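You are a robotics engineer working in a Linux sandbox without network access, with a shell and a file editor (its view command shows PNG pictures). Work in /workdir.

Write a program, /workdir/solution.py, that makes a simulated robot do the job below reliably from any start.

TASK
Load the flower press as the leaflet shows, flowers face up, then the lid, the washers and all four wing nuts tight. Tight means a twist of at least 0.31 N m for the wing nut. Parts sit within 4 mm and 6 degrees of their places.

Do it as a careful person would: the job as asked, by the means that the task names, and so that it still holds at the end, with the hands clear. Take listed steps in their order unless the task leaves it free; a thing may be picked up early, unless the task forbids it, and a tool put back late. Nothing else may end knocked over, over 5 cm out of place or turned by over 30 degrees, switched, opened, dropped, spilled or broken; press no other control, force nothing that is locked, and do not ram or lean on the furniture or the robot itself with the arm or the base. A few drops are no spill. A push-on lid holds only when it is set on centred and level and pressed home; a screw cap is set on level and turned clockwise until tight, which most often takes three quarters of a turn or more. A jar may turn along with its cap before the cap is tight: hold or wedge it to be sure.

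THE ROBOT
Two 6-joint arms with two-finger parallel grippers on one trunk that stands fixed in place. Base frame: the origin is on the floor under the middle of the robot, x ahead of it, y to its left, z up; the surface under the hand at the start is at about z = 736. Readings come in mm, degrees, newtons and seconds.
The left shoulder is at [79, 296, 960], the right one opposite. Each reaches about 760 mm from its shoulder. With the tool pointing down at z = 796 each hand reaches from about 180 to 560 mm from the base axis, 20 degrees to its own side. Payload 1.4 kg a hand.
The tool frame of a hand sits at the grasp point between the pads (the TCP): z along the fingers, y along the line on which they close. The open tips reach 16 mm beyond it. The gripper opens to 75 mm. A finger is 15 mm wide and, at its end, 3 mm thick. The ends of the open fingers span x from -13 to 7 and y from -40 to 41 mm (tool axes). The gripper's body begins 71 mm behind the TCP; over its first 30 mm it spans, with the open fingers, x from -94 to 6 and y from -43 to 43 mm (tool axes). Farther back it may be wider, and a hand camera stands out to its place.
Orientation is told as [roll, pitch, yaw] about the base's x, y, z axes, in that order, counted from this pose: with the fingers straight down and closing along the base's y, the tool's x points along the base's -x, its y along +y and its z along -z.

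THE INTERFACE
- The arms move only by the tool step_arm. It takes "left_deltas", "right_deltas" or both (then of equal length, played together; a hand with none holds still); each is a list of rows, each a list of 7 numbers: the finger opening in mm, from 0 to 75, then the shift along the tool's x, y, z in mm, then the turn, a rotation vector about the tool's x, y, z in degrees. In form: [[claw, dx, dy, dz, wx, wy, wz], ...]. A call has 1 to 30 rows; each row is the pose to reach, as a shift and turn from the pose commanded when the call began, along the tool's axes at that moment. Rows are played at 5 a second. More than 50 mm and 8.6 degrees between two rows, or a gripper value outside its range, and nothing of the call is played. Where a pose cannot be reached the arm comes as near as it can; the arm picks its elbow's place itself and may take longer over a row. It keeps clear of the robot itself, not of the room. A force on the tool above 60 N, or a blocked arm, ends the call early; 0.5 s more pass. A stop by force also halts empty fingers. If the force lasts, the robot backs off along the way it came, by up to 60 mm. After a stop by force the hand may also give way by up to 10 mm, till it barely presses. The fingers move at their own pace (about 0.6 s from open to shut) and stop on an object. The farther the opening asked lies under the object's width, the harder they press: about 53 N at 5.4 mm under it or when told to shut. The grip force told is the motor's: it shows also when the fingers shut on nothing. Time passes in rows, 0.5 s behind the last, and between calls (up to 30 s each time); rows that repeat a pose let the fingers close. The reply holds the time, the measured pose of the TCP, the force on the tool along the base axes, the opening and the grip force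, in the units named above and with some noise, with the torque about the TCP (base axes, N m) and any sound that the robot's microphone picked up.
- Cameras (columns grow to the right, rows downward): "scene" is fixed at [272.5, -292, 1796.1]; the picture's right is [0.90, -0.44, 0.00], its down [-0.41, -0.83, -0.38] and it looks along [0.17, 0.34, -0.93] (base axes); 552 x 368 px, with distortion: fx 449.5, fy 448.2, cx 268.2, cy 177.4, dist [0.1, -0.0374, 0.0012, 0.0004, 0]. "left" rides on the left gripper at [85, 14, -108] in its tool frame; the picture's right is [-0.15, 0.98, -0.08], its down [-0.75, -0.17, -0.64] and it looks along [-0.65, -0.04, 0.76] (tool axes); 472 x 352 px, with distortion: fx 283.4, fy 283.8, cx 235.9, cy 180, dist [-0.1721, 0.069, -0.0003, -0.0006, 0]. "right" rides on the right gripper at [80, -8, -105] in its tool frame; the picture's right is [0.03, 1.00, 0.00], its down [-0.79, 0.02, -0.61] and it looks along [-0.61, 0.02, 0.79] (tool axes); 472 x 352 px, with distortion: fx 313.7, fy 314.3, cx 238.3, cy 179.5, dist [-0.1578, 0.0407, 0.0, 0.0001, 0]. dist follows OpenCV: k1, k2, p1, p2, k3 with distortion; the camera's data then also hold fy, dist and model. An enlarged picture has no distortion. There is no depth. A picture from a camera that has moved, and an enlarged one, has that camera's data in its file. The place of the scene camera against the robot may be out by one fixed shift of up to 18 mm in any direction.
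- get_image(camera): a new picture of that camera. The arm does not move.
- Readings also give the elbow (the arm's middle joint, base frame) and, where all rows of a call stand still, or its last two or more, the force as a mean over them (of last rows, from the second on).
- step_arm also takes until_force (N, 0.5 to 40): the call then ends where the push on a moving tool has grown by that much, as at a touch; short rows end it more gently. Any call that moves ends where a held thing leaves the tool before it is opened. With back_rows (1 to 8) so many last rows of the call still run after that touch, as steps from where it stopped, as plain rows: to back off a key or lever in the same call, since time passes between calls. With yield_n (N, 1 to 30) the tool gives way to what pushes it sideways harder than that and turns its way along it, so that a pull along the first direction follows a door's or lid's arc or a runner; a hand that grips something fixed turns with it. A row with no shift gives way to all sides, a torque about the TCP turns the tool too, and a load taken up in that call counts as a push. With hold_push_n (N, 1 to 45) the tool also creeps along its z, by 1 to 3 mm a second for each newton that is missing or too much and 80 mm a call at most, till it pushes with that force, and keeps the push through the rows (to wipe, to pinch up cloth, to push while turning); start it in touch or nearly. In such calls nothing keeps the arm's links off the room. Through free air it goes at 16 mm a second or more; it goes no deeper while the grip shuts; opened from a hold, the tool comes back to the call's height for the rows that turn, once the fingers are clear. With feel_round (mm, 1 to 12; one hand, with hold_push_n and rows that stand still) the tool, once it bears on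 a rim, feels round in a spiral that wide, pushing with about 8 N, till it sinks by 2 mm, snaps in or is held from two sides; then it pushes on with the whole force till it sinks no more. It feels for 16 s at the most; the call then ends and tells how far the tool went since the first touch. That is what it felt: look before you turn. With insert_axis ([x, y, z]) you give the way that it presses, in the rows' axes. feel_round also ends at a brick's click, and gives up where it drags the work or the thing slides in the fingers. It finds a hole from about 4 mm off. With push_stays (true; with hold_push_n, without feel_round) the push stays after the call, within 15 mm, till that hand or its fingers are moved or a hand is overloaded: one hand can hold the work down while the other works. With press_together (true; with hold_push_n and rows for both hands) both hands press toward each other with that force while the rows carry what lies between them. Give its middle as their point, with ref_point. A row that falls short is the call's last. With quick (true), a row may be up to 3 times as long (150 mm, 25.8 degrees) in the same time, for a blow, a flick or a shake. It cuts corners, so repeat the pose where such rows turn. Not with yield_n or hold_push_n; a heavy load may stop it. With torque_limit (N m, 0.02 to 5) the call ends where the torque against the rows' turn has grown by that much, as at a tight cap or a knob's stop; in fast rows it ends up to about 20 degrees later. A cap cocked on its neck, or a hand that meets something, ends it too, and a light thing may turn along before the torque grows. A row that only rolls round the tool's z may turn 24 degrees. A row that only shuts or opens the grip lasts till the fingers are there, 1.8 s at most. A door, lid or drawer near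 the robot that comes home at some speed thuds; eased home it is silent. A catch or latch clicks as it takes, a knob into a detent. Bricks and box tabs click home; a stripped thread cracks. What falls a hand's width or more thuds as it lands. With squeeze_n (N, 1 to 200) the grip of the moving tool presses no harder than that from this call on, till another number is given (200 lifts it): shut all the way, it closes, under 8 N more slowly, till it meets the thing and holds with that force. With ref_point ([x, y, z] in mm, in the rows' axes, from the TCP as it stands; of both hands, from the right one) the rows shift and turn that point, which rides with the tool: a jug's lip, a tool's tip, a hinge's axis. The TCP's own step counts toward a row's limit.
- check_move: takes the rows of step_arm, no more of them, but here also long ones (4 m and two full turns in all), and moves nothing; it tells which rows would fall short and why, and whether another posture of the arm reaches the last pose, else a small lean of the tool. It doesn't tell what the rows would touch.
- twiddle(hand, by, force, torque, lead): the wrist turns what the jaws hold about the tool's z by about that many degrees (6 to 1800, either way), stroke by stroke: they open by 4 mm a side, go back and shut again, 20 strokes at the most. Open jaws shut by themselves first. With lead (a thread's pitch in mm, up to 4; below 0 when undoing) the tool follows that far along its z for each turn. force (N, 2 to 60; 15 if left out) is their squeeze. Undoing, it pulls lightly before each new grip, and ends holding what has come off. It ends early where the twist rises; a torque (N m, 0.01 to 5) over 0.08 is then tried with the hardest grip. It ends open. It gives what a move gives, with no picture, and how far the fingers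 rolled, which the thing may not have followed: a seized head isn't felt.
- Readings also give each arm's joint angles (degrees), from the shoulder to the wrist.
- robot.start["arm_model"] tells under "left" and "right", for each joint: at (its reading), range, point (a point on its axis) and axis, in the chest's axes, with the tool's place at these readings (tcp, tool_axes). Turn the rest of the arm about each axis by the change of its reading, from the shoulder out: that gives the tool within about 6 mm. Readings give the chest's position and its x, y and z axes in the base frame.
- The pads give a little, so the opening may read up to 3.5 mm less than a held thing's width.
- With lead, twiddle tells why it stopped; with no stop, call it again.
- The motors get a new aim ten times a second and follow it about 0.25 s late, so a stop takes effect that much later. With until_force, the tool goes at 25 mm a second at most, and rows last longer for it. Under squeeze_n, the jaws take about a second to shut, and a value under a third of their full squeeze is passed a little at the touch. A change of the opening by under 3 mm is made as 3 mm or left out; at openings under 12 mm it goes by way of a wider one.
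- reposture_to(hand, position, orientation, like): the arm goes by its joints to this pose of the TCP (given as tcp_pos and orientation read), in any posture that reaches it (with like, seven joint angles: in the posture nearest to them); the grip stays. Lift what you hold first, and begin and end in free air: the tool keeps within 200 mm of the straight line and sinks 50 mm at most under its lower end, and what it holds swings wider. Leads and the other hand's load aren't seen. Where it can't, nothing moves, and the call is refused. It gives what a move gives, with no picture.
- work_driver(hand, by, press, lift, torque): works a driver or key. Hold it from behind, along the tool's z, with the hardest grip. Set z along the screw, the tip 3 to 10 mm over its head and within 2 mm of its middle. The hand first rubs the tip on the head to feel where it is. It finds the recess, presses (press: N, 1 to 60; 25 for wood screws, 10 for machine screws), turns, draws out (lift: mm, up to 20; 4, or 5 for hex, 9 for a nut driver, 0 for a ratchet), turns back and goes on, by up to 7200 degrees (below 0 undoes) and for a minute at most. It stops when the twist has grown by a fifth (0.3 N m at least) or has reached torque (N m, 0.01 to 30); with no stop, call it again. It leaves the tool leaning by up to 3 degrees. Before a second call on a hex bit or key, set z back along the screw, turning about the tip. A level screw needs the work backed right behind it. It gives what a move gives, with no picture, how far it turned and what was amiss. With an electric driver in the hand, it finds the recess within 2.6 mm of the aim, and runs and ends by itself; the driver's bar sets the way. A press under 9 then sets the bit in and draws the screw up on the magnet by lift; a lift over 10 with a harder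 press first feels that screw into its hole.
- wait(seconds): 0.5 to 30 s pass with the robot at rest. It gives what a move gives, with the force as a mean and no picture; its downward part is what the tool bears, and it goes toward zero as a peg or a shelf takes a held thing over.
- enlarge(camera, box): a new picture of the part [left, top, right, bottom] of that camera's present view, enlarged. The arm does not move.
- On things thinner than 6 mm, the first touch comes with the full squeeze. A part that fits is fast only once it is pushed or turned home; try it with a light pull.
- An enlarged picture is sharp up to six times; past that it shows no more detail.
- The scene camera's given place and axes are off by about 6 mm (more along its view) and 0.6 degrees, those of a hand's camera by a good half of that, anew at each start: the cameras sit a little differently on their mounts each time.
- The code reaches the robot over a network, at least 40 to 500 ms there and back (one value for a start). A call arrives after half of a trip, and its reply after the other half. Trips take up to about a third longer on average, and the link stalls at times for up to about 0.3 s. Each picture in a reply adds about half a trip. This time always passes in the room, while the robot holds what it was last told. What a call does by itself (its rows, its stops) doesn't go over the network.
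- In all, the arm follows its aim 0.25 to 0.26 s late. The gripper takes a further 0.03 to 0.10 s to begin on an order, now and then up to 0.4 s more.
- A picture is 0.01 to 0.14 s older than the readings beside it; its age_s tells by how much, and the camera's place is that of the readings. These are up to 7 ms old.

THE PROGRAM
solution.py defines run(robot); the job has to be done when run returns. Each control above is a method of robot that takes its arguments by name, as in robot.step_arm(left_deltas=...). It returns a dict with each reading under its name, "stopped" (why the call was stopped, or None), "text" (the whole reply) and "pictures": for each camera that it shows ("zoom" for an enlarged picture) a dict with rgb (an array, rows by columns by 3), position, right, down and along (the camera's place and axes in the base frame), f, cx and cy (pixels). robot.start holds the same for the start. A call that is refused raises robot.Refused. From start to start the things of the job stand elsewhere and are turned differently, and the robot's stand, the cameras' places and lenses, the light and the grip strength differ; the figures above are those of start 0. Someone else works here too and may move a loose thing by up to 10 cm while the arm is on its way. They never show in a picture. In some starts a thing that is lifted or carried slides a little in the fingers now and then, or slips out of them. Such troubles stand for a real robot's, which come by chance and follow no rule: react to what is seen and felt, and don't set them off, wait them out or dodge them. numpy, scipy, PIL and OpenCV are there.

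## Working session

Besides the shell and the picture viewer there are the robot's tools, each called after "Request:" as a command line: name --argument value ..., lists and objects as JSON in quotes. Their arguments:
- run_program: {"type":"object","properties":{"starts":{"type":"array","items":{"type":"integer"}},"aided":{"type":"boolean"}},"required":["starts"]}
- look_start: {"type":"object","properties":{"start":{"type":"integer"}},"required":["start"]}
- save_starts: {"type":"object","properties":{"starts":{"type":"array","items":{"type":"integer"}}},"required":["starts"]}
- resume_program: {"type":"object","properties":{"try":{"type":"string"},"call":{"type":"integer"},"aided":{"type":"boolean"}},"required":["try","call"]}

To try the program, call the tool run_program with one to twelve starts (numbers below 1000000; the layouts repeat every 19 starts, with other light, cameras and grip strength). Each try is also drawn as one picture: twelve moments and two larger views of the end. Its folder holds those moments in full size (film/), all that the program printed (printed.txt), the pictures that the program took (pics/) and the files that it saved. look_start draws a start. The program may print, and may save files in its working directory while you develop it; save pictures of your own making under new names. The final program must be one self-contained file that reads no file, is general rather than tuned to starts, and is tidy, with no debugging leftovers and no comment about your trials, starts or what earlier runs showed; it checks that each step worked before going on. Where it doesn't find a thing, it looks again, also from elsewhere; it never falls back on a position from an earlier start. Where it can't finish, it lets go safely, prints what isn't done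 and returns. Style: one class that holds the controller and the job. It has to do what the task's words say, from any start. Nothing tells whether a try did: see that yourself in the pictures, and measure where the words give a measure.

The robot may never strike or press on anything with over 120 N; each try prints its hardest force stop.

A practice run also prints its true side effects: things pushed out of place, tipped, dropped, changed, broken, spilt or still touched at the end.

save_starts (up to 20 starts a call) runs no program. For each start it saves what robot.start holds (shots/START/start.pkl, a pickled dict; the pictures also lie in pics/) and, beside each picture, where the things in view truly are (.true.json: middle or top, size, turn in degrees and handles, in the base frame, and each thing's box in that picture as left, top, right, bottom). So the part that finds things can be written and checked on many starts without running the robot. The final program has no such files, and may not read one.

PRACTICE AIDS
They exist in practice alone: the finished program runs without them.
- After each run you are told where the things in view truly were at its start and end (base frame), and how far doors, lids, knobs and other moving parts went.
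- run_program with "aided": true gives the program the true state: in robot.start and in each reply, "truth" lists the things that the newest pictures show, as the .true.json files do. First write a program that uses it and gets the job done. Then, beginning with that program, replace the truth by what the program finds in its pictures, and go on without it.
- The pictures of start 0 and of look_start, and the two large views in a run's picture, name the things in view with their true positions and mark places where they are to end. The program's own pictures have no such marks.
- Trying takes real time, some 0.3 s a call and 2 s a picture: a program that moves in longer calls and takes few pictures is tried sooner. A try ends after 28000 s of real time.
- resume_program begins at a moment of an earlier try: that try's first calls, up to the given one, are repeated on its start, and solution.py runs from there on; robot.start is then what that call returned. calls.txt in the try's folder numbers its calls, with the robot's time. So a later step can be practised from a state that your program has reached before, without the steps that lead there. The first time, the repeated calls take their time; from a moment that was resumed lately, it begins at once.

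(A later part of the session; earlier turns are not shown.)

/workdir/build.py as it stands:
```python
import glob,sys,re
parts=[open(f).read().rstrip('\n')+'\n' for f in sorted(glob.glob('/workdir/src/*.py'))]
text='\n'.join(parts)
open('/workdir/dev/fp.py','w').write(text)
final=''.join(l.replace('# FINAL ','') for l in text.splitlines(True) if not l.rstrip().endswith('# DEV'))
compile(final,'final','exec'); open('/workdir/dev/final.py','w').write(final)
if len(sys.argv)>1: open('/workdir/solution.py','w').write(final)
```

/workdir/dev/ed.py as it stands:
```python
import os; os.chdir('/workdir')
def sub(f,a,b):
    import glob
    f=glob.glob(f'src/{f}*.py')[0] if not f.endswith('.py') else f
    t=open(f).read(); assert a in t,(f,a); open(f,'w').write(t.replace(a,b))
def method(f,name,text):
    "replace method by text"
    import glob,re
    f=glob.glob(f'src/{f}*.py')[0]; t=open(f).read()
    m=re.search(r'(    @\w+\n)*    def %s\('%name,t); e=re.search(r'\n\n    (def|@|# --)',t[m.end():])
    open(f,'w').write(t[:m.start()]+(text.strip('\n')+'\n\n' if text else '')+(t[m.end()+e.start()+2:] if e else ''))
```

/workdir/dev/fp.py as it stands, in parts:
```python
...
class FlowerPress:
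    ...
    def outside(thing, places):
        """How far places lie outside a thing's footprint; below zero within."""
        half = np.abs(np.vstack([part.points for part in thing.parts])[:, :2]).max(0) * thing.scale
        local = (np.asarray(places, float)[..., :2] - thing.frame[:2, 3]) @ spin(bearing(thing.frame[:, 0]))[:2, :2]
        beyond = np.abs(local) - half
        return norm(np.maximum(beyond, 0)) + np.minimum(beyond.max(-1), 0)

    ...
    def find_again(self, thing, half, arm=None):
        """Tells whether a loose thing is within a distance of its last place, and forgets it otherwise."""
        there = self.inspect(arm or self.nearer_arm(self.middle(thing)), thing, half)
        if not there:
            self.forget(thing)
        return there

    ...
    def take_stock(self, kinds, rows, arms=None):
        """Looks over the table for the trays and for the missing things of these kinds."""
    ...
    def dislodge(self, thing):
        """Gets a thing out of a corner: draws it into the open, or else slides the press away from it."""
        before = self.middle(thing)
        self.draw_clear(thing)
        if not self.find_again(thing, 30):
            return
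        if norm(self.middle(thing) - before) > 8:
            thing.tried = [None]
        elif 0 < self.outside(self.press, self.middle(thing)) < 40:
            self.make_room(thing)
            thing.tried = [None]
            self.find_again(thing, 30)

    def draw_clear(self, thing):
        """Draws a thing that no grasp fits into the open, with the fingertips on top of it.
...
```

View /workdir/runs/050_start7/film.png

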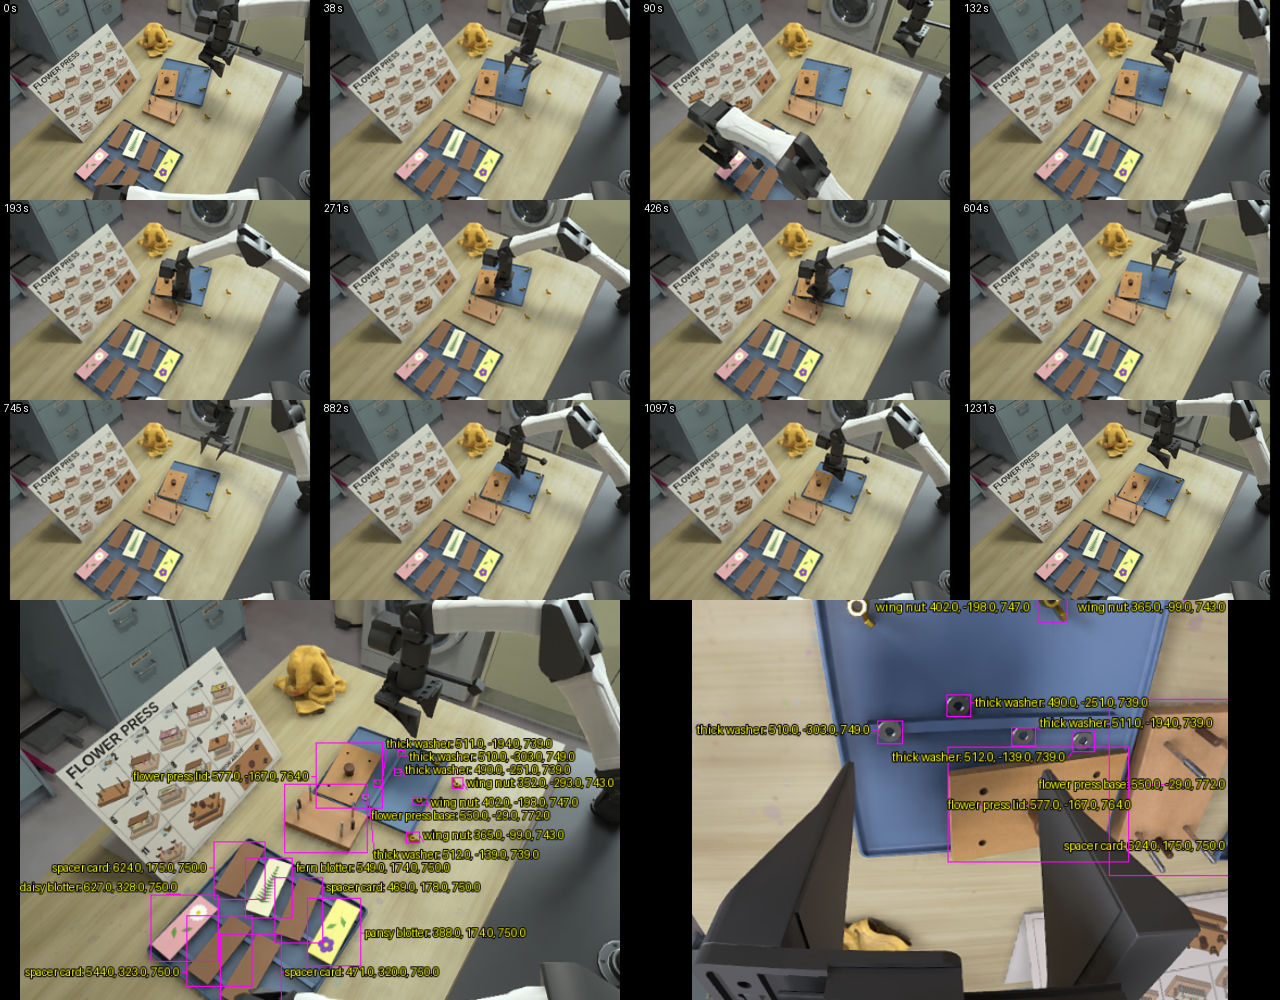

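```bash
cd /workdir && grep -n "parts_tray" src/*.py && sed -n 1,345p src/55_find.py
```

```text
src/00_head.py:128:        self.press = self.card_tray = self.parts_tray = self.tray_home = None
src/55_find.py:63:        top = self.overhead(views, self.parts_tray.frame[:3, 3] + 12 * UP, 190, 1.5)
src/55_find.py:66:        return [washer for washer in found if self.outside(self.parts_tray, self.middle(washer)) < -8][:10]
src/55_find.py:241:            if lean(washer.frame) > 30 and self.outside(self.parts_tray, self.middle(washer)) < -5:
src/55_find.py:257:        x, y, z = apply(inverse(self.parts_tray.frame), thing.frame[:3, 3])
src/55_find.py:275:        if thing.kind == "washer" and support < 0.72 and self.outside(self.parts_tray, self.middle(thing)) < half:
src/90_job.py:12:        self.parts_tray, *_, self.card_tray = sorted(self.loose("tray"), key=lambda tray: tray.frame[1, 3])
    # ------------------------------------------------------------------ finding things

    KIT = {"lid": 1, "base": 1, "card": 7, "nut": 4, "washer": 4}
    DOUBTFUL = 4
    WORKPLACE = np.array([460.0, 60.0]), np.array([320.0, 540.0])

    def survey(self, rows, arms):
        """Pictures of the table from above, in rows at these distances from the robot."""
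        views = []
        for arm in arms:
            columns = range(530, 50, -90) if arm is self.left else range(0, -400, -95)
            for number, x in enumerate(rows):
                for y in columns[::(-1) ** number]:
                    self.peer(arm, np.array([x, y, self.table]), 340, 90)
                    views.append(self.look(arm))
        return views

    def loose(self, kind):
        return [thing for thing in self.things if thing.kind == kind]

    def lacks(self, kind):
        """Whether a part of a kind is unaccounted for; one that escaped many grasps may not be what it seems."""
        sure = [thing for thing in self.loose(kind) if len(thing.tried) < self.DOUBTFUL]
        return len(sure) + len(self.on_press(kind)) < self.KIT[kind]

    def find_trays(self, views):
        """The two blue trays, the left one first."""
        top = self.overhead(views, np.array([480, 60, self.table + self.TRAY_TOP]), (320, 580), 2.0)
        blue = blur(top.tone[..., 1] - top.tone[..., 0], 0.7)
        level = 0.6 * np.percentile(blue[top.known], 93)
        found = []
        for contour in cv2.findContours((blue > level).astype(np.uint8), cv2.RETR_EXTERNAL, cv2.CHAIN_APPROX_NONE)[0]:
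            box = cv2.minAreaRect(contour)
            if 105 < min(box[1]) and max(box[1]) < 175:
                corners = self.lift(top, cv2.boxPoints(box), self.table + self.TRAY_TOP)
                frame = pose(spin(wrap(bearing(corners[1] - corners[0]), 90)), np.r_[corners.mean(0)[:2], self.table])
                found.append(self.make_tray(frame, *np.ptp(apply(inverse(frame), corners), axis=0)[:2]))
        return sorted(found, key=lambda tray: -tray.frame[1, 3])

    def guesses(self, kind, views):
        """Things of a kind that the pictures may show anywhere on the table, the likeliest first."""
        middle, half = self.WORKPLACE
        if kind == "nut":
            top = self.overhead(views, np.r_[middle, self.table + 8], half, 1.5, self.press_bulk())
            yellow = -blur(top.tone[..., 1], 1)
            yellow -= np.maximum(cv2.morphologyEx(yellow, cv2.MORPH_OPEN, disc(9)), -0.25)
            mass = blur(np.maximum(yellow - 0.08, 0) * (top.tone[..., 0] > -0.15), 5)
            return [nut for nut in self.at_peaks(kind, top, mass - 0.015) if nut.frame[0, 3] < 655][:16]
        thing = self.make_thing(kind, pose(None, np.r_[middle, self.table + self.TRAY_TOP * (kind != "base")]))
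        stances = [pose(spin(yaw), thing.frame[:3, 3]) for yaw in range(0, 180, 180 if kind == "washer" else 4)]
        found, unsized = [], kind in ("lid", "card") and not self.press
        for score, frame in self.scan(thing, views, stances, half, 6 + 3 * self.KIT[kind]):
            thing = self.make_thing(kind, frame)
            corners = apply(frame, self.corners(thing))
            best = sorted(views, key=lambda view: norm(view.frame[:3, 3] - frame[:3, 3])
                          - 200 * self.in_sight(view, corners).mean())
            found.append((score + self.fit(thing, best[:2], [3, 3, 1, 0, 0, 3, 0.02 * unsized]), thing))
        self.dbg = found  # DEV
        return [thing for merit, thing in sorted(found, key=lambda pair: -pair[0]) if merit > 0.7]

    def specks(self, views):
        """Washers wherever a speck in their tray is less blue; from above, that is all of one that is on its rim."""
        top = self.overhead(views, self.parts_tray.frame[:3, 3] + 12 * UP, 190, 1.5)
        blue = blur(top.tone[..., 1] - top.tone[..., 0], 0.7)
        found = self.at_peaks("washer", top, blur(cv2.morphologyEx(blue, cv2.MORPH_BLACKHAT, disc(7)), 2) - 0.05)
        return [washer for washer in found if self.outside(self.parts_tray, self.middle(washer)) < -8][:10]

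    def at_peaks(self, kind, top, merit):
        """Things of a kind where a map of an overhead picture has peaks above zero, the highest first."""
        peaks = np.argwhere((merit == cv2.dilate(merit, disc(9))) & (merit > 0))
        places = self.lift(top, peaks[np.argsort(-merit[tuple(peaks.T)]), ::-1], self.table + 8)
        return [self.make_thing(kind, pose(None, place - 8 * UP)) for place in places]

    def clashes(self, thing):
        """Whether a thing would be where another is known to be."""
        place = self.middle(thing)
        room = {"nut": -3, "washer": -3, "card": max(12 - lean(thing.frame) / 2, 0)}.get(thing.kind, 25)
        for other in self.things if thing is self.press else self.others(thing):
            if other is thing or (thing is self.press and other.frame[2, 3] > self.table + 17):
                continue
            if other.kind == "tray" and thing.kind != "base":
                continue
            if other.kind in ("nut", "washer"):
                if thing.kind in ("nut", "washer") and norm((self.middle(other) - place)[:2]) < 11:
                    return True
            elif self.outside(other, place) < room:
                above = {"base": np.inf, "lid": 22 if other.kind == "base" else 12}.get(thing.kind, 0.5)
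                if place[2] < self.top_of(other) + above or self.distance(other, [place]) < -4:
                    return True
        return thing.kind == "card" and lean(thing.frame) < 30 and self.pierced(thing)

    def pierced(self, card):
        """Whether a stud would pass through a card."""
        if not self.press:
            return False
        rods = np.array([(x, y, z) for x, y in self.STUDS for z in range(20, 68, 2)]) * self.scale
        local = apply(inverse(card.frame) @ self.press.frame, rods)
        return (np.abs(local - 2 * UP) < [53, 18, 2]).all(1).any()

    def stances(self, thing, heights):
        """Poses in which a thing may rest at its place, on ground of these heights."""
        step = {"washer": 12 if thing.rests[0][0] else 180, "nut": 12}.get(thing.kind, 4)
        turns = [spin(yaw) @ rot([tilt, 0, 0]) @ spin(roll)
                 for tilt, roll in thing.rests for yaw in range(0, 360 if tilt else 180, step)]
        place = self.middle(thing)[:2]
        return [self.resting(thing, turn, np.r_[place, height]) for height in heights for turn in turns]

    def resting(self, thing, turn, place):
        """The pose in which a thing, turned so, has its middle above a place and its lowest point level with it."""
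        corners = self.corners(thing) @ turn.T
        return pose(turn, place - np.r_[(corners.min(0) + corners.max(0))[:2] / 2, corners[:, 2].min()])

    def underside(self, thing):
        """The height of the ground on which a thing rests."""
        lowest = apply(thing.frame, self.corners(thing))[:, 2].min()
        return min(self.grounds(thing), key=lambda height: abs(height - lowest))

    def grounds(self, thing):
        """The heights at which a thing may have come to rest at its place."""
        heights, bare = [], True
        for other in self.others(thing) if thing.kind not in ("base", "tray") else []:
            beyond = self.outside(other, self.middle(thing))
            if other.kind == "tray" and beyond < 5:
                levels = {"nut": [self.TRAY_FLOOR], "washer": [self.TRAY_TOP, self.TRAY_FLOOR]}
                heights += [self.table + level for level in levels.get(thing.kind, [self.TRAY_TOP])]
                bare &= beyond > -5
            elif other.kind in ("base", "lid", "card") and beyond < 0:
                heights.append(self.top_of(other))
        return heights + [self.table] * bool(bare)

    @staticmethod
    def top_of(thing):
        return apply(thing.frame, thing.parts[1].points * thing.scale)[:, 2].mean()

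    def read_face(self, card, view):
        """Which card it is, or None; turns its +x toward the flower's head or the fern's tip.

        A blotter that lies face down is told from a spacer by the colour of its paper.
        """
        def detail(image):
            fine, coarse = (blur(image * seen, sigma) / (blur(seen, sigma) + 1e-6) for sigma in (2.5, 5))
            return np.float32(np.tanh(8 * (fine - coarse)) * seen)

        top = self.overhead([view], self.middle(card), 70, 1.0)
        x, y = np.mgrid[-56:57, -22:23]
        pixels = self.project(top, apply(card.frame, np.dstack([x, y, 0 * x + self.CARD]) * card.scale))
        seen, tone = self.sample(1.0 * top.known, pixels)[..., 0].round(), self.sample(top.tone, pixels)
        if hasattr(view, 'dev'): seen, tone = view.dev  # DEV
        if seen.mean() < 0.6:
            return None
        leaves = 1.0 * (np.hypot((x + 11.5 + 8.5 * np.sign(y)) / 1.4, np.abs(y) - 8) < 5)
        petals = np.abs(np.hypot(x - 33, y) - 9.5) < 5.5
        frond = (x > -37) & (9 * np.abs(y) < 52 - x)
        drawings = {"daisy": leaves - petals / 2, "pansy": leaves + petals, "fern": frond}
        darkness = np.pad(detail(-tone[..., 2]), 6)
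        likeness, face, way = max(
            (cv2.matchTemplate(darkness, detail(drawing[::way, ::way]), cv2.TM_CCORR_NORMED).max(), face, way)
            for face, drawing in drawings.items() for way in (1, -1))
        colours = tone[seen > 0][:, :2]
        paper = np.median(colours, axis=0)
        self.dbg = likeness, paper[0] - paper[1], np.percentile(norm(colours - paper), 92), np.linalg.norm(darkness), way  # DEV
        if likeness > 0.58:
            card.frame = card.frame @ pose(spin(90 - 90 * way))
        else:
            _, face = min([(0.2, "spacer")] + [(norm(known - paper), face) for face, known in self.papers.items()])
            if "spacer" in (face, card.face) or not self.press:
                face, plain = "spacer", paper[0] > paper[1]
            else:
                plain = card.face_down or np.linalg.norm(darkness) < 6
            if not plain or np.percentile(norm(colours - paper), 92) > 0.2:
                return None
        card.face_down = likeness <= 0.58 and face != "spacer"
        self.papers.setdefault(face, paper)
        return face

    def looks_right(self, thing, view):
        """Whether a thing has its own colour where it is taken to be."""
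        if thing.kind == "card":
            face = self.read_face(thing, view)
            thing.face = thing.face or face
            return face is not None and face == thing.face
        if thing.kind not in ("nut", "washer"):
            return True
        pixels = self.project(view, apply(thing.frame, self.corners(thing)))
        blue = np.percentile(self.sample(self.tone(view), 0.8 * pixels[:, None] + 0.2 * pixels[::5])[..., 1], 15)
        self.dbg = blue  # DEV
        if thing.rests == self.ON_RIM:
            return -0.2 < blue < np.median(self.tone(view)[..., 1]) - 0.06
        return (blue < -0.2) == (thing.kind == "nut")

    def believable(self, thing, views, support):
        """Whether there is room for a thing where it was fitted and it looks right; a blank card must fit well."""
        return (not self.clashes(thing) and any(self.looks_right(thing, view) for view in views)
                and support > 0.78 * thing.face_down)

    def spot(self, thing, views, half=18, heights=None):
        """Finds a thing near its last place in close pictures; returns how well it fits, or 0 if it is not there."""
        last, found = thing.frame, [(-np.inf, 0, thing.frame, thing.face_down)]
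        small = thing.kind in ("nut", "washer")
        tilt = {"lid": 1.5, "nut": 3.0}.get(thing.kind, 6.0 * (thing.rests == self.ON_RIM))
        stances = self.stances(thing, heights or [self.underside(thing)])
        for score, frame in self.scan(thing, views[:1], stances, half, 6):
            reversed_ = frame[2, 2] > 0.5 and frame[:, 0] @ last[:, 0] < 0
            thing.frame = frame @ pose(spin(180 * reversed_))
            agreeing = views[:1] + [self.aligned(view, thing) for view in views[1:]]
            support = self.fit(thing, agreeing, [2, 2, 0.3, tilt, tilt, 4], 3 if small else 5, slack=1.0)
            print('   spot', thing.kind, '%.2f %.2f' % (score, support), self.middle(thing), '%.0f %.0f' % (bearing(thing.frame[:, 0]), lean(thing.frame))) if not found else 0  # DEV
            sure = support > max(0.58, small * (0.95 - score)) and (score > 0.3 or thing.kind != "washer")
            if sure and self.believable(thing, agreeing, support):
                doubt = norm((agreeing[-1].frame - views[-1].frame)[:3, 3]) / 100 + 0.2 * self.unlikely(thing)
                found.append((support + score - doubt, support, thing.frame, thing.face_down))
        _, support, thing.frame, thing.face_down = max(found, key=lambda entry: entry[0])
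        return support

    def spot_askew(self, thing, views, half, least):
        """Finds a card or the lid leaning on something; tells whether it fits better so than a given share."""
        found, likely = [(least, thing.frame, thing.face_down)], []
        heights = {min(self.grounds(thing)), max(self.grounds(thing))}
        if self.outside(self.press, self.middle(thing)) < half:
            heights |= {self.table + 35, self.table + 60}
        for thing.rests, count in self.ASKEW:
            likely += self.scan(thing, views[:1], self.stances(thing, heights), half, count)
        for _, thing.frame in likely:
            for reach in (12, 5):
                support = self.fit(thing, views, [3, 3, 4, 6, 6, 4], reach, slack=1.0)
            print('   askew %.2f %.2f' % (_, support), self.middle(thing), '%.0f %.0f' % (bearing(thing.frame[:, 0]), lean(thing.frame)))  # DEV
            sunk = self.table - apply(thing.frame, self.corners(thing))[:, 2].min()
            steepest = 78 if support > 0.83 else 35
            if sunk < 6 and lean(thing.frame) < steepest and self.believable(thing, views, support):
                found.append((support, thing.frame, thing.face_down))
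        support, thing.frame, thing.face_down = max(found, key=lambda entry: entry[0])
        thing.rests = [(0, 0)]
        return support > least

    def spot_on_rim(self, washer, views, half, least):
        """Finds a washer standing or leaning in its tray; tells whether it fits better so than a given share."""
        found = [(least, washer.frame)]
        for order in (1, -1):
            washer.frame, washer.rests = found[0][1], self.ON_RIM
            support = self.spot(washer, views[::order], half, [self.table + self.TRAY_FLOOR])
            if lean(washer.frame) > 30 and self.outside(self.parts_tray, self.middle(washer)) < -5:
                found.append((support, washer.frame))
        support, washer.frame = max(found, key=lambda pair: pair[0])
        washer.rests = [(0, 0)]
        return support > least

    def aligned(self, view, thing):
        """A view with its camera shifted a little, so that it shows a thing where that is taken to be."""
        for _, frame in self.scan(thing, [view], [thing.frame], 8, 1):
            return Record(**{**vars(view), "frame": shifted(view.frame, (thing.frame - frame)[:3, 3])})
        return view

    def unlikely(self, thing):
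        """Whether a washer would be level with its rail but beside it, or right at the rail but lower."""
        if thing.kind != "washer":
            return False
        x, y, z = apply(inverse(self.parts_tray.frame), thing.frame[:3, 3])
        return (abs(x - self.WASHER_RAIL) < 8 and abs(y) < 105) != (abs(z - self.TRAY_TOP) < 4)

    def close_up(self, arm, thing, margin=22):
        return self.look(arm, self.around(self.middle(thing), np.abs(self.corners(thing)[:, 0]).max() + margin))

    def inspect(self, arm, thing, half=18):
        """Looks at a thing from above and from aside; tells whether it is within a distance of its place."""
        views = []
        for yaw, slant in ((90, 0), (0, 24)):
            self.peer(arm, self.middle(thing), 265 + half, yaw, slant)
            views.append(self.close_up(arm, thing, half + 6))
        if thing.kind == "nut":
            thing.rests = self.NUT_RESTS
        heights = self.grounds(thing)
        support = self.spot(thing, views, half, heights) or self.spot(thing, views[::-1], half, heights)
        doubtful = thing.kind in ("card", "lid") and self.press is not None and support < 0.86
        thing.askew = doubtful and self.spot_askew(thing, views, half, max(0.72, support + 0.08))
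        if thing.kind == "washer" and support < 0.72 and self.outside(self.parts_tray, self.middle(thing)) < half:
            thing.askew = self.spot_on_rim(thing, views, half, support + 0.1)
        tilt = min((tilt for tilt, _ in thing.rests), key=lambda tilt: abs(tilt - lean(thing.frame)))
        thing.rests = [rest for rest in thing.rests if rest[0] == tilt]
        return support > 0 or thing.askew

    def find_again(self, thing, half, arm=None):
        """Tells whether a loose thing is within a distance of its last place, and forgets it otherwise."""
        there = self.inspect(arm or self.nearer_arm(self.middle(thing)), thing, half)
        if not there:
            self.forget(thing)
        return there

    def forget(self, thing):
        self.things = [other for other in self.things if other is not thing]

    def nearer_arm(self, place):
        return min(self.arms, key=lambda arm: norm(place[:2] - arm.shoulder[:2]))

    def take_stock(self, kinds, rows, arms=None):
        """Looks over the table for the trays and for the missing things of these kinds."""
        views = self.survey(rows, arms or self.arms)
        for tray in self.find_trays(views):
            known = [other for other in self.loose("tray") if self.outside(other, tray.frame[:3, 3]) < 50]
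            if known:
                self.relocate(known[0], tray.frame)
            else:
                self.things.append(tray)
        for kind in kinds:
            spots = product((-52, 0, 52) if self.on_press("lid") else (-22, 22), (-22, 22))
            on_top = [self.make_thing(kind, self.press.frame @ pose(None, [x, y, 60])) for x, y in spots if self.press]
            on_rim = self.specks(views) if kind == "washer" else []
            for thing in self.guesses(kind, views) + on_rim + on_top if self.lacks(kind) else []:
                if self.lacks(kind) and not self.clashes(thing):
                    there = self.inspect(self.nearer_arm(self.middle(thing)), thing, 25)
                    if there and all(norm(self.middle(other) - self.middle(thing)) > 10 for other in self.loose(kind)):
                        self.things.append(thing)
            if kind == "card" and self.loose(kind) and not self.press:
                self.rescale(np.median([card.scale for card in self.loose(kind)]) - 0.01)

    def rescale(self, scale):
        self.scale = scale
        for thing in self.things:
            if thing.kind != "tray":
                thing.scale = scale
```

```bash
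cd /workdir && grep -n "def relocate" -A22 src/*.py | cut -d- -f3- ; grep -n "def make_tray" -A25 src/35_shapes.py; cat src/90_job.py; grep -n "def shift_tray" -B2 -A40 src/70_arrange.py
```

```text
src/70_arrange.py:79:    def relocate(self, thing, frame):
        """Notes that a thing has slid to a new pose, with all that lies on it."""
        frame = pose(spin(bearing(frame[:, 0])), np.r_[frame[:2, 3], thing.frame[2, 3]])
        for other in self.others(thing):
            if other.kind not in ("tray", "base") and self.outside(thing, self.middle(other)) < 0:
                other.frame = frame @ inverse(thing.frame) @ other.frame
        thing.frame = frame

    def room_at(self, site):
        """How far the press would stand from the tray of parts and from a loose lid."""
        fixed = [thing for thing in self.things if thing.kind in ("tray", "lid") and thing is not self.card_tray]
        return min(self.outside(thing, self.footprint(self.press, site)).min() for thing in fixed)

    def loading_site(self):
        """A pose of the press in which both hands can set parts on it."""
        choices = []
        for x, y, yaw in product(range(310, 350, 5), range(-60, 130, 10), (45, 55, 62)):
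            site = pose(spin(yaw), [x, y, self.table])
            cost = 2 * abs(x - 340) + abs(y + 10) + 2 * abs(yaw - 55)
            choices.append((cost + 8 * max(22 - self.room_at(site), 0), site))
        return min(choices, key=lambda pair: pair[0])[1]

    def turning_site(self):
40:    def make_tray(self, frame, length, width):
41-        parts = [block(length, width, 0, self.TRAY_FLOOR)]
42-        for side in (-1, 1):
43-            parts.append(block(5, width, 0, self.TRAY_TOP, x=side * (length / 2 - 2.5)))
44-            parts.append(block(length, 5, 0, self.TRAY_TOP, y=side * (width / 2 - 2.5)))
45-        if frame[1, 3] < 50:
46-            parts += [block(0.38 * length, 8, 0, self.TRAY_TOP, x=0.3 * length, y=y) for y in (-29, 29)]
47-            parts.append(block(8, 0.82 * width, 0, self.TRAY_TOP, x=self.WASHER_RAIL))
48-        return Record(kind="tray", face=None, parts=parts, frame=frame, scale=1.0, tried=[], screens=None, askew=False)
49-
50-    def hand_at(self, tool, claw):
51-        return Record(parts=self.hand_parts(round(claw)), frame=tool, scale=1.0)
52-
53-    @staticmethod
54-    @cache
55-    def hand_parts(claw):
56-        """The fingers and the gripper's body, in the tool's axes."""
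57-        levels = [(13.8, -5, 3), (-10, -29, 5.5), (-66, -86, 27)]
58-        fingers = [solid((x, side * (claw / 2 + y), z) for z, back, thick in pair
59-                         for x in (back, 7.3) for y in (0, thick))
60-                   for side in (-1, 1) for pair in zip(levels, levels[1:])]
61-        return fingers + [block(100, 100, -101, -64, x=-44), block(60, 86, -180, -110, x=-103)]
62-
63-    @staticmethod
64-    @cache
65-    def hand_edges(claw):
    # ------------------------------------------------------------------ the job

    def get_to_know(self):
        self.faces = self.read_leaflet()
        kinds = ["lid", "card", "base", "nut"]
        for rows in ((490,), (330, 560)):
            if len(self.loose("tray")) < 2 or any(map(self.lacks, kinds)):
                self.take_stock(kinds, rows)
        if not self.loose("base") or len(self.loose("tray")) < 2:
            raise RuntimeError("the press and its two trays were not found")
        self.press = self.loose("base")[0]
        self.parts_tray, *_, self.card_tray = sorted(self.loose("tray"), key=lambda tray: tray.frame[1, 3])
        self.tray_home = self.card_tray.frame

    def arrange(self):
        def placed():
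            off = gap(site, self.press.frame)
            return norm(off[:2]) < 25 and abs(wrap(off[5], 180)) < 10

        site = self.loading_site()
        print('site', site[:2, 3], bearing(site[:, 0]))  # DEV
        self.shift_tray(self.tray_berth(site))
        for _ in range(3):
            self.shift_press(site, placed)
            self.shift_tray(self.tray_berth(self.press.frame))
            if self.measure_press():
                return
        raise RuntimeError("the press could not be measured")

    def load_cards(self):
        for number, face in enumerate(self.faces):
            if number >= len(self.on_press("card")):
                self.install("card", (0, 0, self.BOARD + number * self.CARD), face)
        self.shift_tray(self.tray_home)

    def on_press(self, kind):
        return [part for part in self.fitted if part.kind == kind]

    def fill_studs(self, kind, height):
        """Sets a part of a kind on each stud that has none."""
        for stud in self.STUDS:
            if all(norm(part.seat[:2, 3] - stud) > 20 for part in self.on_press(kind)):
                self.install(kind, (*stud, height))

    def close_press(self):
        stack = self.BOARD + len(self.faces) * self.CARD
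        if not self.on_press("lid"):  # DEV
          self.install("lid", (0, 0, stack))  # DEV
        # FINAL self.install("lid", (0, 0, stack))
        self.fill_studs("washer", stack + self.LID)

    def slack_nuts(self, axis):
        """The nuts on the press that are not yet tight, the farthest along an axis first."""
        nuts = [nut for nut in self.on_press("nut") if not nut.tight]
        return sorted(nuts, key=lambda nut: -(self.press.frame @ nut.seat)[axis, 3])

    def fasten(self):
        """Sets the nuts on, runs them all down and then tightens them, until all four have stayed tight."""
        for _ in range(7):
            self.fill_studs("nut", self.STARTED)
            for nut in self.slack_nuts(0):
                if nut.stop is None:
                    self.run_down(nut)
                    self.mark("run_down")  # DEV
            for nut in self.slack_nuts(1):
                self.tighten(nut)
                self.mark("tighten")  # DEV
            self.check_nuts()
            if sum(nut.tight for nut in self.on_press("nut")) == len(self.STUDS):
                return
        raise RuntimeError("a wing nut does not stay tight")

    def withdraw(self):
        """Sets down what is still held and takes both hands clear."""
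        for arm in sorted(self.arms, key=lambda arm: (arm.held is not None, -lean(self.hand(arm)))):
            if arm.held:
                self.put_down(arm, arm.held.taken_at)
            elif arm.claw == 0 and self.opening(arm) > 1.2:
                self.let_go(arm)
            self.park(arm)

    def do_job(self):
        steps = [(self.calibrate, "measuring the arms"), (self.get_to_know, "finding the parts"),
                 (self.arrange, "bringing the work within reach"), (self.load_cards, "stacking the cards"),
                 (self.close_press, "putting on the lid and the washers"), (self.fasten, "tightening the wing nuts")]
        try:
            while steps:
                steps[0][0]()
                steps.pop(0)
            print("The press is loaded and its four wing nuts are tight.")
        except (RuntimeError, ValueError, self.robot.Refused) as trouble:
            print(f"Stopped because {trouble}. Not done: {', '.join(name for _, name in steps)}.")
        with suppress(self.robot.Refused):
            self.withdraw()


def run(robot):
    FlowerPress(robot).do_job()
125-        return min(choices, key=lambda pair: pair[0])[1]
126-
127:    def shift_tray(self, goal):
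128-        """Slides the card tray toward a pose, for as long as that brings it nearer."""
129-        tray, before = self.card_tray, np.inf
130-        for attempt in range(4):
131-            off = norm(self.footprint(tray, goal) - self.footprint(tray, tray.frame)).max()
132-            if off < 25 or (attempt > 1 and off > before - 8):
133-                return
134-            before = off
135-            self.clear_way(tray, goal)
136-            self.slide(tray, goal)
137-            self.take_stock([], [tray.frame[0, 3] - 30], [self.left])
138-
139-    def shift_press(self, site, placed):
140-        """Slides the press toward a site, with either end first, until it is placed well enough."""
141-        for _ in range(14):
142-            if placed():
143-                return
144-            goal = site @ pose(spin(180 * (site[:, 0] @ self.press.frame[:, 0] < 0)))
145-            self.clear_way(self.press, goal)
146-            self.slide(self.press, goal)
147-            self.find_press()
148-        raise RuntimeError("the press could not be slid within reach")
149-
150-    def find_press(self):
151-        """Finds the press again, with a hand that is free."""
152-        arm = self.nearer_arm(self.press.frame[:3, 3])
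153-        arm = self.other(arm) if arm.held else arm
154-        if not any(self.inspect(arm, self.press, half) for half in (40, 130, 200)):
155-            raise RuntimeError("the press is no longer to be found")
156-
157-    def measure_press(self):
158-        """Gets the kit's size and the press's height from pictures all around."""
159-        views = []
160-        for arm in self.arms:
161-            for yaw, slant in ((90, 0), (0, 30), (45, 42), (135, 18)):
162-                self.peer(arm, self.middle(self.press), 230, yaw, slant)
163-                views.append(self.close_up(arm, self.press))
164-        for reach in (5, 2):
165-            support = self.fit(self.press, views, [2, 2, 1.5, 0, 0, 2, 0.02], reach)
166-        print('measure', support, self.scale, self.press.scale, self.press.frame[:3, 3] - self.table * UP)  # DEV
167-        if support < 0.7:
```

```bash
cd /workdir && python3 - <<'E'
import sys; sys.path.insert(0,'/workdir/dev')
from ed import *
sub('60','''        self.draw_clear(thing)
        if not self.find_again(thing, 30):
''','''        self.draw_clear(thing)
        if self.outside(self.parts_tray, before) < 0:
            self.take_stock([], [self.parts_tray.frame[0, 3] - 30], [self.right])
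        if not self.find_again(thing, 30):
''')
E
python3 build.py; sed -n 935,975p runs/041_start115/calls.txt | cut -c1-160; cat dev/harness.py | cut -c1-220
```

```text
935 1813.6 s step_arm
936 1815.2 s step_arm
937 1815.8 s enlarge
938 1816.6 s enlarge
939 1819.0 s step_arm
940 1820.6 s step_arm
941 1822.3 s step_arm
942 1824.0 s step_arm
943 1825.6 s step_arm
944 1828.1 s step_arm
945 1828.7 s enlarge
946 1829.5 s enlarge
947 1831.5 s step_arm
948 1833.3 s step_arm
949 1836.1 s step_arm
950 1838.2 s step_arm
951 1838.7 s enlarge
952 1839.6 s enlarge
953 1844.8 s step_arm
954 1848.7 s step_arm
955 1849.2 s enlarge
956 1852.1 s step_arm
957 1852.6 s enlarge
958 1855.3 s step_arm
959 1855.8 s enlarge
960 1858.6 s step_arm
961 1859.2 s enlarge
962 1864.0 s step_arm
963 1864.5 s enlarge
964 1867.2 s step_arm
965 1867.7 s enlarge
966 1872.1 s step_arm
967 1876.4 s step_arm
968 1876.9 s enlarge
969 1879.7 s step_arm
970 1880.2 s enlarge
971 1883.0 s step_arm
972 1883.5 s enlarge
973 1886.3 s step_arm
974 1887.0 s enlarge
975 1891.7 s step_arm
import sys,pickle,os,time,glob,traceback
from fp import *
np.set_printoptions(precision=2,suppress=True,linewidth=200)
T0=time.time()
class Dev(FlowerPress):
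    budget=600; marked=0; between=1100
    def __init__(s,robot,resume=None):
        global T0; T0=time.time()
        if resume:
            s.__dict__.update(pickle.load(open('/workdir/runs/'+resume,'rb'))); s.robot=robot; upgrade(s)
            if 'left_tcp_pos' in robot.start: s.now=robot.start
            for a in s.arms: a.load=np.zeros(6)+a.load*(np.ndim(a.load)>0)
        else:
            super().__init__(robot); s.n=0; s.truth0=robot.start.get('truth'); s.key='%.0f_%.0f_%.0f'%tuple(s.scene_pose[:3,3])
        s.vfile=open('views.pkl','ab')
    def call(s,control,**kw):
        if time.time()-T0>Dev.budget or (Dev.budget<1e9 and time.time()-max(T0,Dev.marked)>Dev.between) or (Dev.budget<1e9 and os.path.exists('/workdir/STOP')): Dev.budget=1e9; raise KeyError('dev budget')
        s.n+=1
        r=super().call(control,**kw)
        if r.get('truth'): s.truth=r['truth']
        if control not in('enlarge','get_image'):
            odd=[l for l in r['text'].split('\n') if not l.startswith(('stops so far','time_s','left_','right_','chest','left joints','right joints'))]
            if odd: print('  [%d %s]'%(s.n,control),odd)
        return r
    def look(s,*a,**k):
        v=super().look(*a,**k); v.n=s.n; v.truth=getattr(s,'truth',None)
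        d=dict(v.__dict__); d.pop('rgb'); pickle.dump(d,s.vfile); s.vfile.flush(); return v
    def mark(s,name):
        s.call('wait',seconds=0.5); Dev.marked=time.time()
        pickle.dump({k:v for k,v in s.__dict__.items() if k not in('robot','vfile')},open(f'ck_{s.n}.pkl','wb')); print('CK',name,s.n,'t=%.0f real=%.0f'%(s.now['time_s'],time.time()-T0))
    def calibrate(s):
        f=f'/workdir/cache/{s.key}.pkl'
        if os.path.exists(f):
            d=pickle.load(open(f,'rb')); s.table=d['table']; s.table_tone=d['tone']
            for a in s.arms: a.offset,a.foot,a.mount=d[a.name]; s.anchor(a); s.park(a)
        else:
            super().calibrate()
            d=dict(table=s.table,tone=s.table_tone,**{a.name:(a.offset,a.foot,a.mount) for a in s.arms})
            pickle.dump(d,open(s.key+'.cal','wb'))
            try: pickle.dump(d,open(f,'wb'))
            except OSError: pass
    def job(s,first=0,last=6):
        try:
            for f in [s.calibrate,s.get_to_know,s.arrange,s.load_cards,s.close_press,s.fasten][first:last]: f(); s.mark('STEP '+f.__name__)
            s.withdraw(); print('SUCCESS')
        except Exception: traceback.print_exc(file=sys.stdout); s.mark('fail')
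    faults=()
    def lower_onto_studs(s,arm,part):
        for f in s.faults:
            if f[0]==part.kind and f[1]==len(s.on_press(part.kind)):
                s.faults=[g for g in s.faults if g is not f]; print('FAULT',f)
                end=s.over_seat(part,s.STUD_TOP*s.scale+10); here=s.hand(arm)
                goal=nudged(here,gap(end,here)*f[2]) if f[2]<1 else end
                goal=nudged(goal,np.r_[s.press.frame[:3,:3]@[f[3],f[4],0],0,0,f[5]])
                s.travel(arm,goal if f[2]==1 else s.raised(arm,goal))
                s.grip(arm,max(20,s.opening(arm)+10)); s.grip(arm,0,6); part.frame=s.hand(arm)@part.grip
                return False
        return super().lower_onto_studs(arm,part)
    def install(s,kind,place,face=None):
        if ('flip',len(s.on_press('card'))) in s.faults and kind=='card':
            print('FAULT flip'); c=[c for c in s.loose('card') if c.face==face][0]; c.face_down=True; s.lay_face_up(c); print('FLIPPED',c.face_down,s.middle(c)); s.mark('flipped')
        super().install(kind,place,face)
    def see(s):
        s.call('get_image',camera='scene'); T=list(s.truth)
        for c in('left','right'):
            s.call('get_image',camera=c); T+=[t for t in s.truth if not any(t['name']==u['name'] and norm(np.array(t['centre'])-u['centre'])<3 for u in T)]
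        s.truth=T
    def tp(s,name,near=None):
        s.see(); t=s.true(name,near,True)[0]; print('   T',t['name'],t['centre'],t['yaw'],t['tilt']); return np.array(t['centre']),t['yaw']
    def tell(s,arm,nut):
        if not s.truth0: return
        s.look(arm); p=apply(s.press.frame,nut.seat[:3,3])
        print('      T',[(t['centre'],t['yaw']) for t in s.true('lid',None,True)[:1]+s.true('nut',p,True)[:1]],arm.load[5])
    def ft(s,a): return np.r_[s.now.get(a.name+'_mean force',s.now[a.name+'_force']),s.now[a.name+'_ft_torque']]
    def true(s,name,near=None,fresh=False):
        T=[t for t in (s.truth if fresh else s.truth0) if name in t['name'] and ('tray' in name or 'tray' not in t['name'])]
        if near is not None: T.sort(key=lambda t:norm(np.array(t['centre'][:2])-near[:2]))
        return T
def views(run):
    out={}; f=open(f'/workdir/runs/{run}/views.pkl','rb'); pics=sorted(glob.glob(f'/workdir/runs/{run}/pics/*zoom.png'),key=lambda p:int(os.path.basename(p).split('_')[0]))
    while True:
        try: d=pickle.load(f)
        except EOFError:
            for v,p in zip(list(out.values())[::-1],pics[::-1]): v.file=p
            return out
        out[d['n']]=LazyView(run=run,**d)
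class LazyView(Record):
    def __getattr__(s,k):
        if k!='rgb': raise AttributeError(k)
        s.rgb=cv2.imread(s.file)[...,::-1].copy(); return s.rgb
def offline(run,ck=None):
    f=f'/workdir/runs/{run}/ck_{ck}.pkl' if ck else min(glob.glob(f'/workdir/runs/{run}/ck_*.pkl'),key=lambda f:int(f.split('_')[-1][:-4]))
    s=Dev.__new__(Dev); s.__dict__.update(pickle.load(open(f,'rb')))
    for a in s.arms: a.load=np.zeros(6)
    upgrade(s); return s
def upgrade(s):
    for t in s.things+s.fitted: t.__dict__.setdefault('askew',False); t.__dict__.setdefault('stop',None); t.__dict__.setdefault('face_down',False); t.__dict__.setdefault('pinched',False); t.__dict__.setdefault('screens',
    s.__dict__.setdefault('papers',{})
    if not hasattr(s,'parts_tray'): s.parts_tray=min(s.loose('tray'),key=lambda t:t.frame[1,3],default=None)
def grid(v,frame,half,pitch,step):
    "picture on the xy plane of frame; rows x, columns y, grid lines every step"
    n=[int(2*h/pitch) for h in half]
    im=np.ascontiguousarray(FlowerPress.rectify(v,frame@pose(None,[-half[0],-half[1],0]),n,pitch)[...,::-1]); o=im.copy()
    for a in np.arange(-(max(half)//step),max(half)//step+1)*step:
        r,c=int(round((a+half[0])/pitch)),int(round((a+half[1])/pitch))
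        cv2.line(o,(0,r),(n[1],r),(255,255,0)); cv2.line(o,(c,0),(c,n[0]),(255,255,0))
        for i in(im,o): cv2.putText(i,'%g'%a,(0,r),0,0.35,(0,0,255)); cv2.putText(i,'%g'%a,(c,10),0,0.35,(0,0,255))
    return cv2.addWeighted(im,.7,o,.3,0)
def overlay(s,v,things,z=1):
    im=cv2.resize(np.ascontiguousarray(v.rgb[...,::-1]),None,fx=z,fy=z)
    for t in things:
        for p in s.project(v,s.outline(t,v)[0]): cv2.circle(im,tuple((((p+.5)*z-.5)*16).astype(int)),8,(0,255,0),-1,cv2.LINE_AA,4)
    return im
def label(im,t):
    cv2.putText(im,t,(2,12),0,.45,(0,0,255)); return im
def from_truth(s,t):
    n=t['name']; kind='base' if 'base' in n else 'lid' if 'lid' in n else 'washer' if 'washer' in n else 'nut' if 'nut' in n else 'card'
    return s.make_thing(kind,pose(spin(t['yaw']),np.array(t['centre'])-UP*t['size'][2]/2),n.split()[0] if kind=='card' else None)
```

```bash
cd /workdir && sed -n 112,160p src/00_head.py; grep -n "def make_arm" -A22 src/*.py | cut -c1-170; grep -n "def calibrate" -A32 src/40_calibrate.py | head -90
```

```text
    """The controller and the job."""

    def __init__(self, robot):
        self.robot = robot
        self.now = robot.start
        self.lenses = robot.start["pictures"]
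        self.left = self.make_arm("left", 1)
        self.right = self.make_arm("right", -1)
        self.arms = (self.left, self.right)
        self.table = 742.0
        self.table_tone = {}
        self.scale = 0.975
        self.things = []
        self.fitted = []
        self.faces = []
        self.papers = {}
        self.press = self.card_tray = self.parts_tray = self.tray_home = None
        self.scene_pose = self.camera_pose(self.lenses["scene"])
src/10_arm.py:8:    def make_arm(self, name, side):
src/10_arm.py-9-        """Closed-form geometry from the arm's model, and the state that is kept of it."""
src/10_arm.py-10-        model = self.now["arm_model"][name]
src/10_arm.py-11-        chest = np.array(self.now["chest position"]).round()
src/10_arm.py-12-        points = np.array(model["point"])[JOINTS] + chest
src/10_arm.py-13-        axes = np.array(model["axis"])[JOINTS]
src/10_arm.py-14-        tool = pose(rot(rotvec(np.array(model["tool_axes"]).T)), model["tcp"] + chest)
src/10_arm.py-15-        wrist = points[5] + axes[5] * ((points[4] - points[5]) @ axes[5])
src/10_arm.py-16-        shoulder = np.r_[points[0, :2], points[1, 2]]
src/10_arm.py-17-        arm = Record(
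src/10_arm.py-18-            name=name, side=side, shoulder=shoulder, range=np.array(model["range"])[JOINTS],
src/10_arm.py-19-            links=norm(np.diff([shoulder, *points[1:4], wrist], axis=0)),
src/10_arm.py-20-            crank=tool[:3, :3].T @ (tool[:3, 3] - wrist), zero=np.zeros(6),
src/10_arm.py-21-            sign=np.sign([axes[0, 2], 1, 1, 1, axes[4] @ np.cross(tool[:3, 2], axes[3]),
src/10_arm.py-22-                          -axes[5] @ tool[:3, 2]]),
src/10_arm.py-23-            offset=np.zeros(6), foot=np.eye(4), play=np.zeros(6), kick=np.full((6, 2), 2.0),
src/10_arm.py-24-            claw=float(self.now[name + "_opening"]), load=np.zeros(6), held=None, parked=False)
src/10_arm.py-25-        arm.zero = np.array(model["at"])[JOINTS] - self.joints_for(arm, tool)[0]
src/10_arm.py-26-        arm.q = self.read_joints(arm)
src/10_arm.py-27-        arm.aim = self.chain(arm, arm.q)[0]
src/10_arm.py-28-        arm.told_mount = inverse(arm.aim) @ self.camera_pose(self.lenses[name])
src/10_arm.py-29-        arm.mount = arm.told_mount
src/10_arm.py-30-        return arm
14:    def calibrate(self):
15-        """Finds the arms' true geometry, the cameras' mounts and the table's height.
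16-
17-        Both hands photograph the table from many postures; its grain has to agree in all pictures.
18-        """
19-        views, marks = [], []
20-        for arm in self.arms:
21-            self.anchor(arm)
22-            self.park(arm)
23-        for arm in self.arms:
24-            for number, (x, y, height, yaw, pitch, roll) in enumerate(self.TOUR):
25-                place = [x, y * arm.side, self.table + height]
26-                self.swing(arm, self.aimed(place, -yaw * arm.side, pitch, roll * arm.side), claw=75)
27-                views.append(self.look(arm))
28-                if number in (6, 8, 11):
29-                    for side in (-1, 1):
30-                        mark = (self.FINGER_MARK + [0, self.opening(arm) / 2, 0]) * [1, side, 1]
31-                        view = self.look(arm, apply(self.hand(arm), self.around(mark, 16)))
32-                        marks.append((view, mark))
33-            self.park(arm)
34-        self.fit_arms(views, marks)
35-        self.learn_table_tone(views + [self.look()])
36-
37-    def learn_table_tone(self, views):
38-        """Notes the colour in which each camera shows the bare table."""
39-        spots = np.array(list(product(range(180, 340, 8), range(-380, 500, 8), [self.table])))
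40-        for name in self.lenses:
41-            tones = np.vstack([self.sample(self.tone(view), self.project(view, spots[self.in_sight(view, spots)]))
42-                               for view in views if view.name == name])
43-            tones = tones[(tones[:, 2] > 4.5) & (tones[:, 2] < 5.4)]
44-            if len(tones):
45-                self.table_tone[name] = np.median(tones, axis=0)
46-
```

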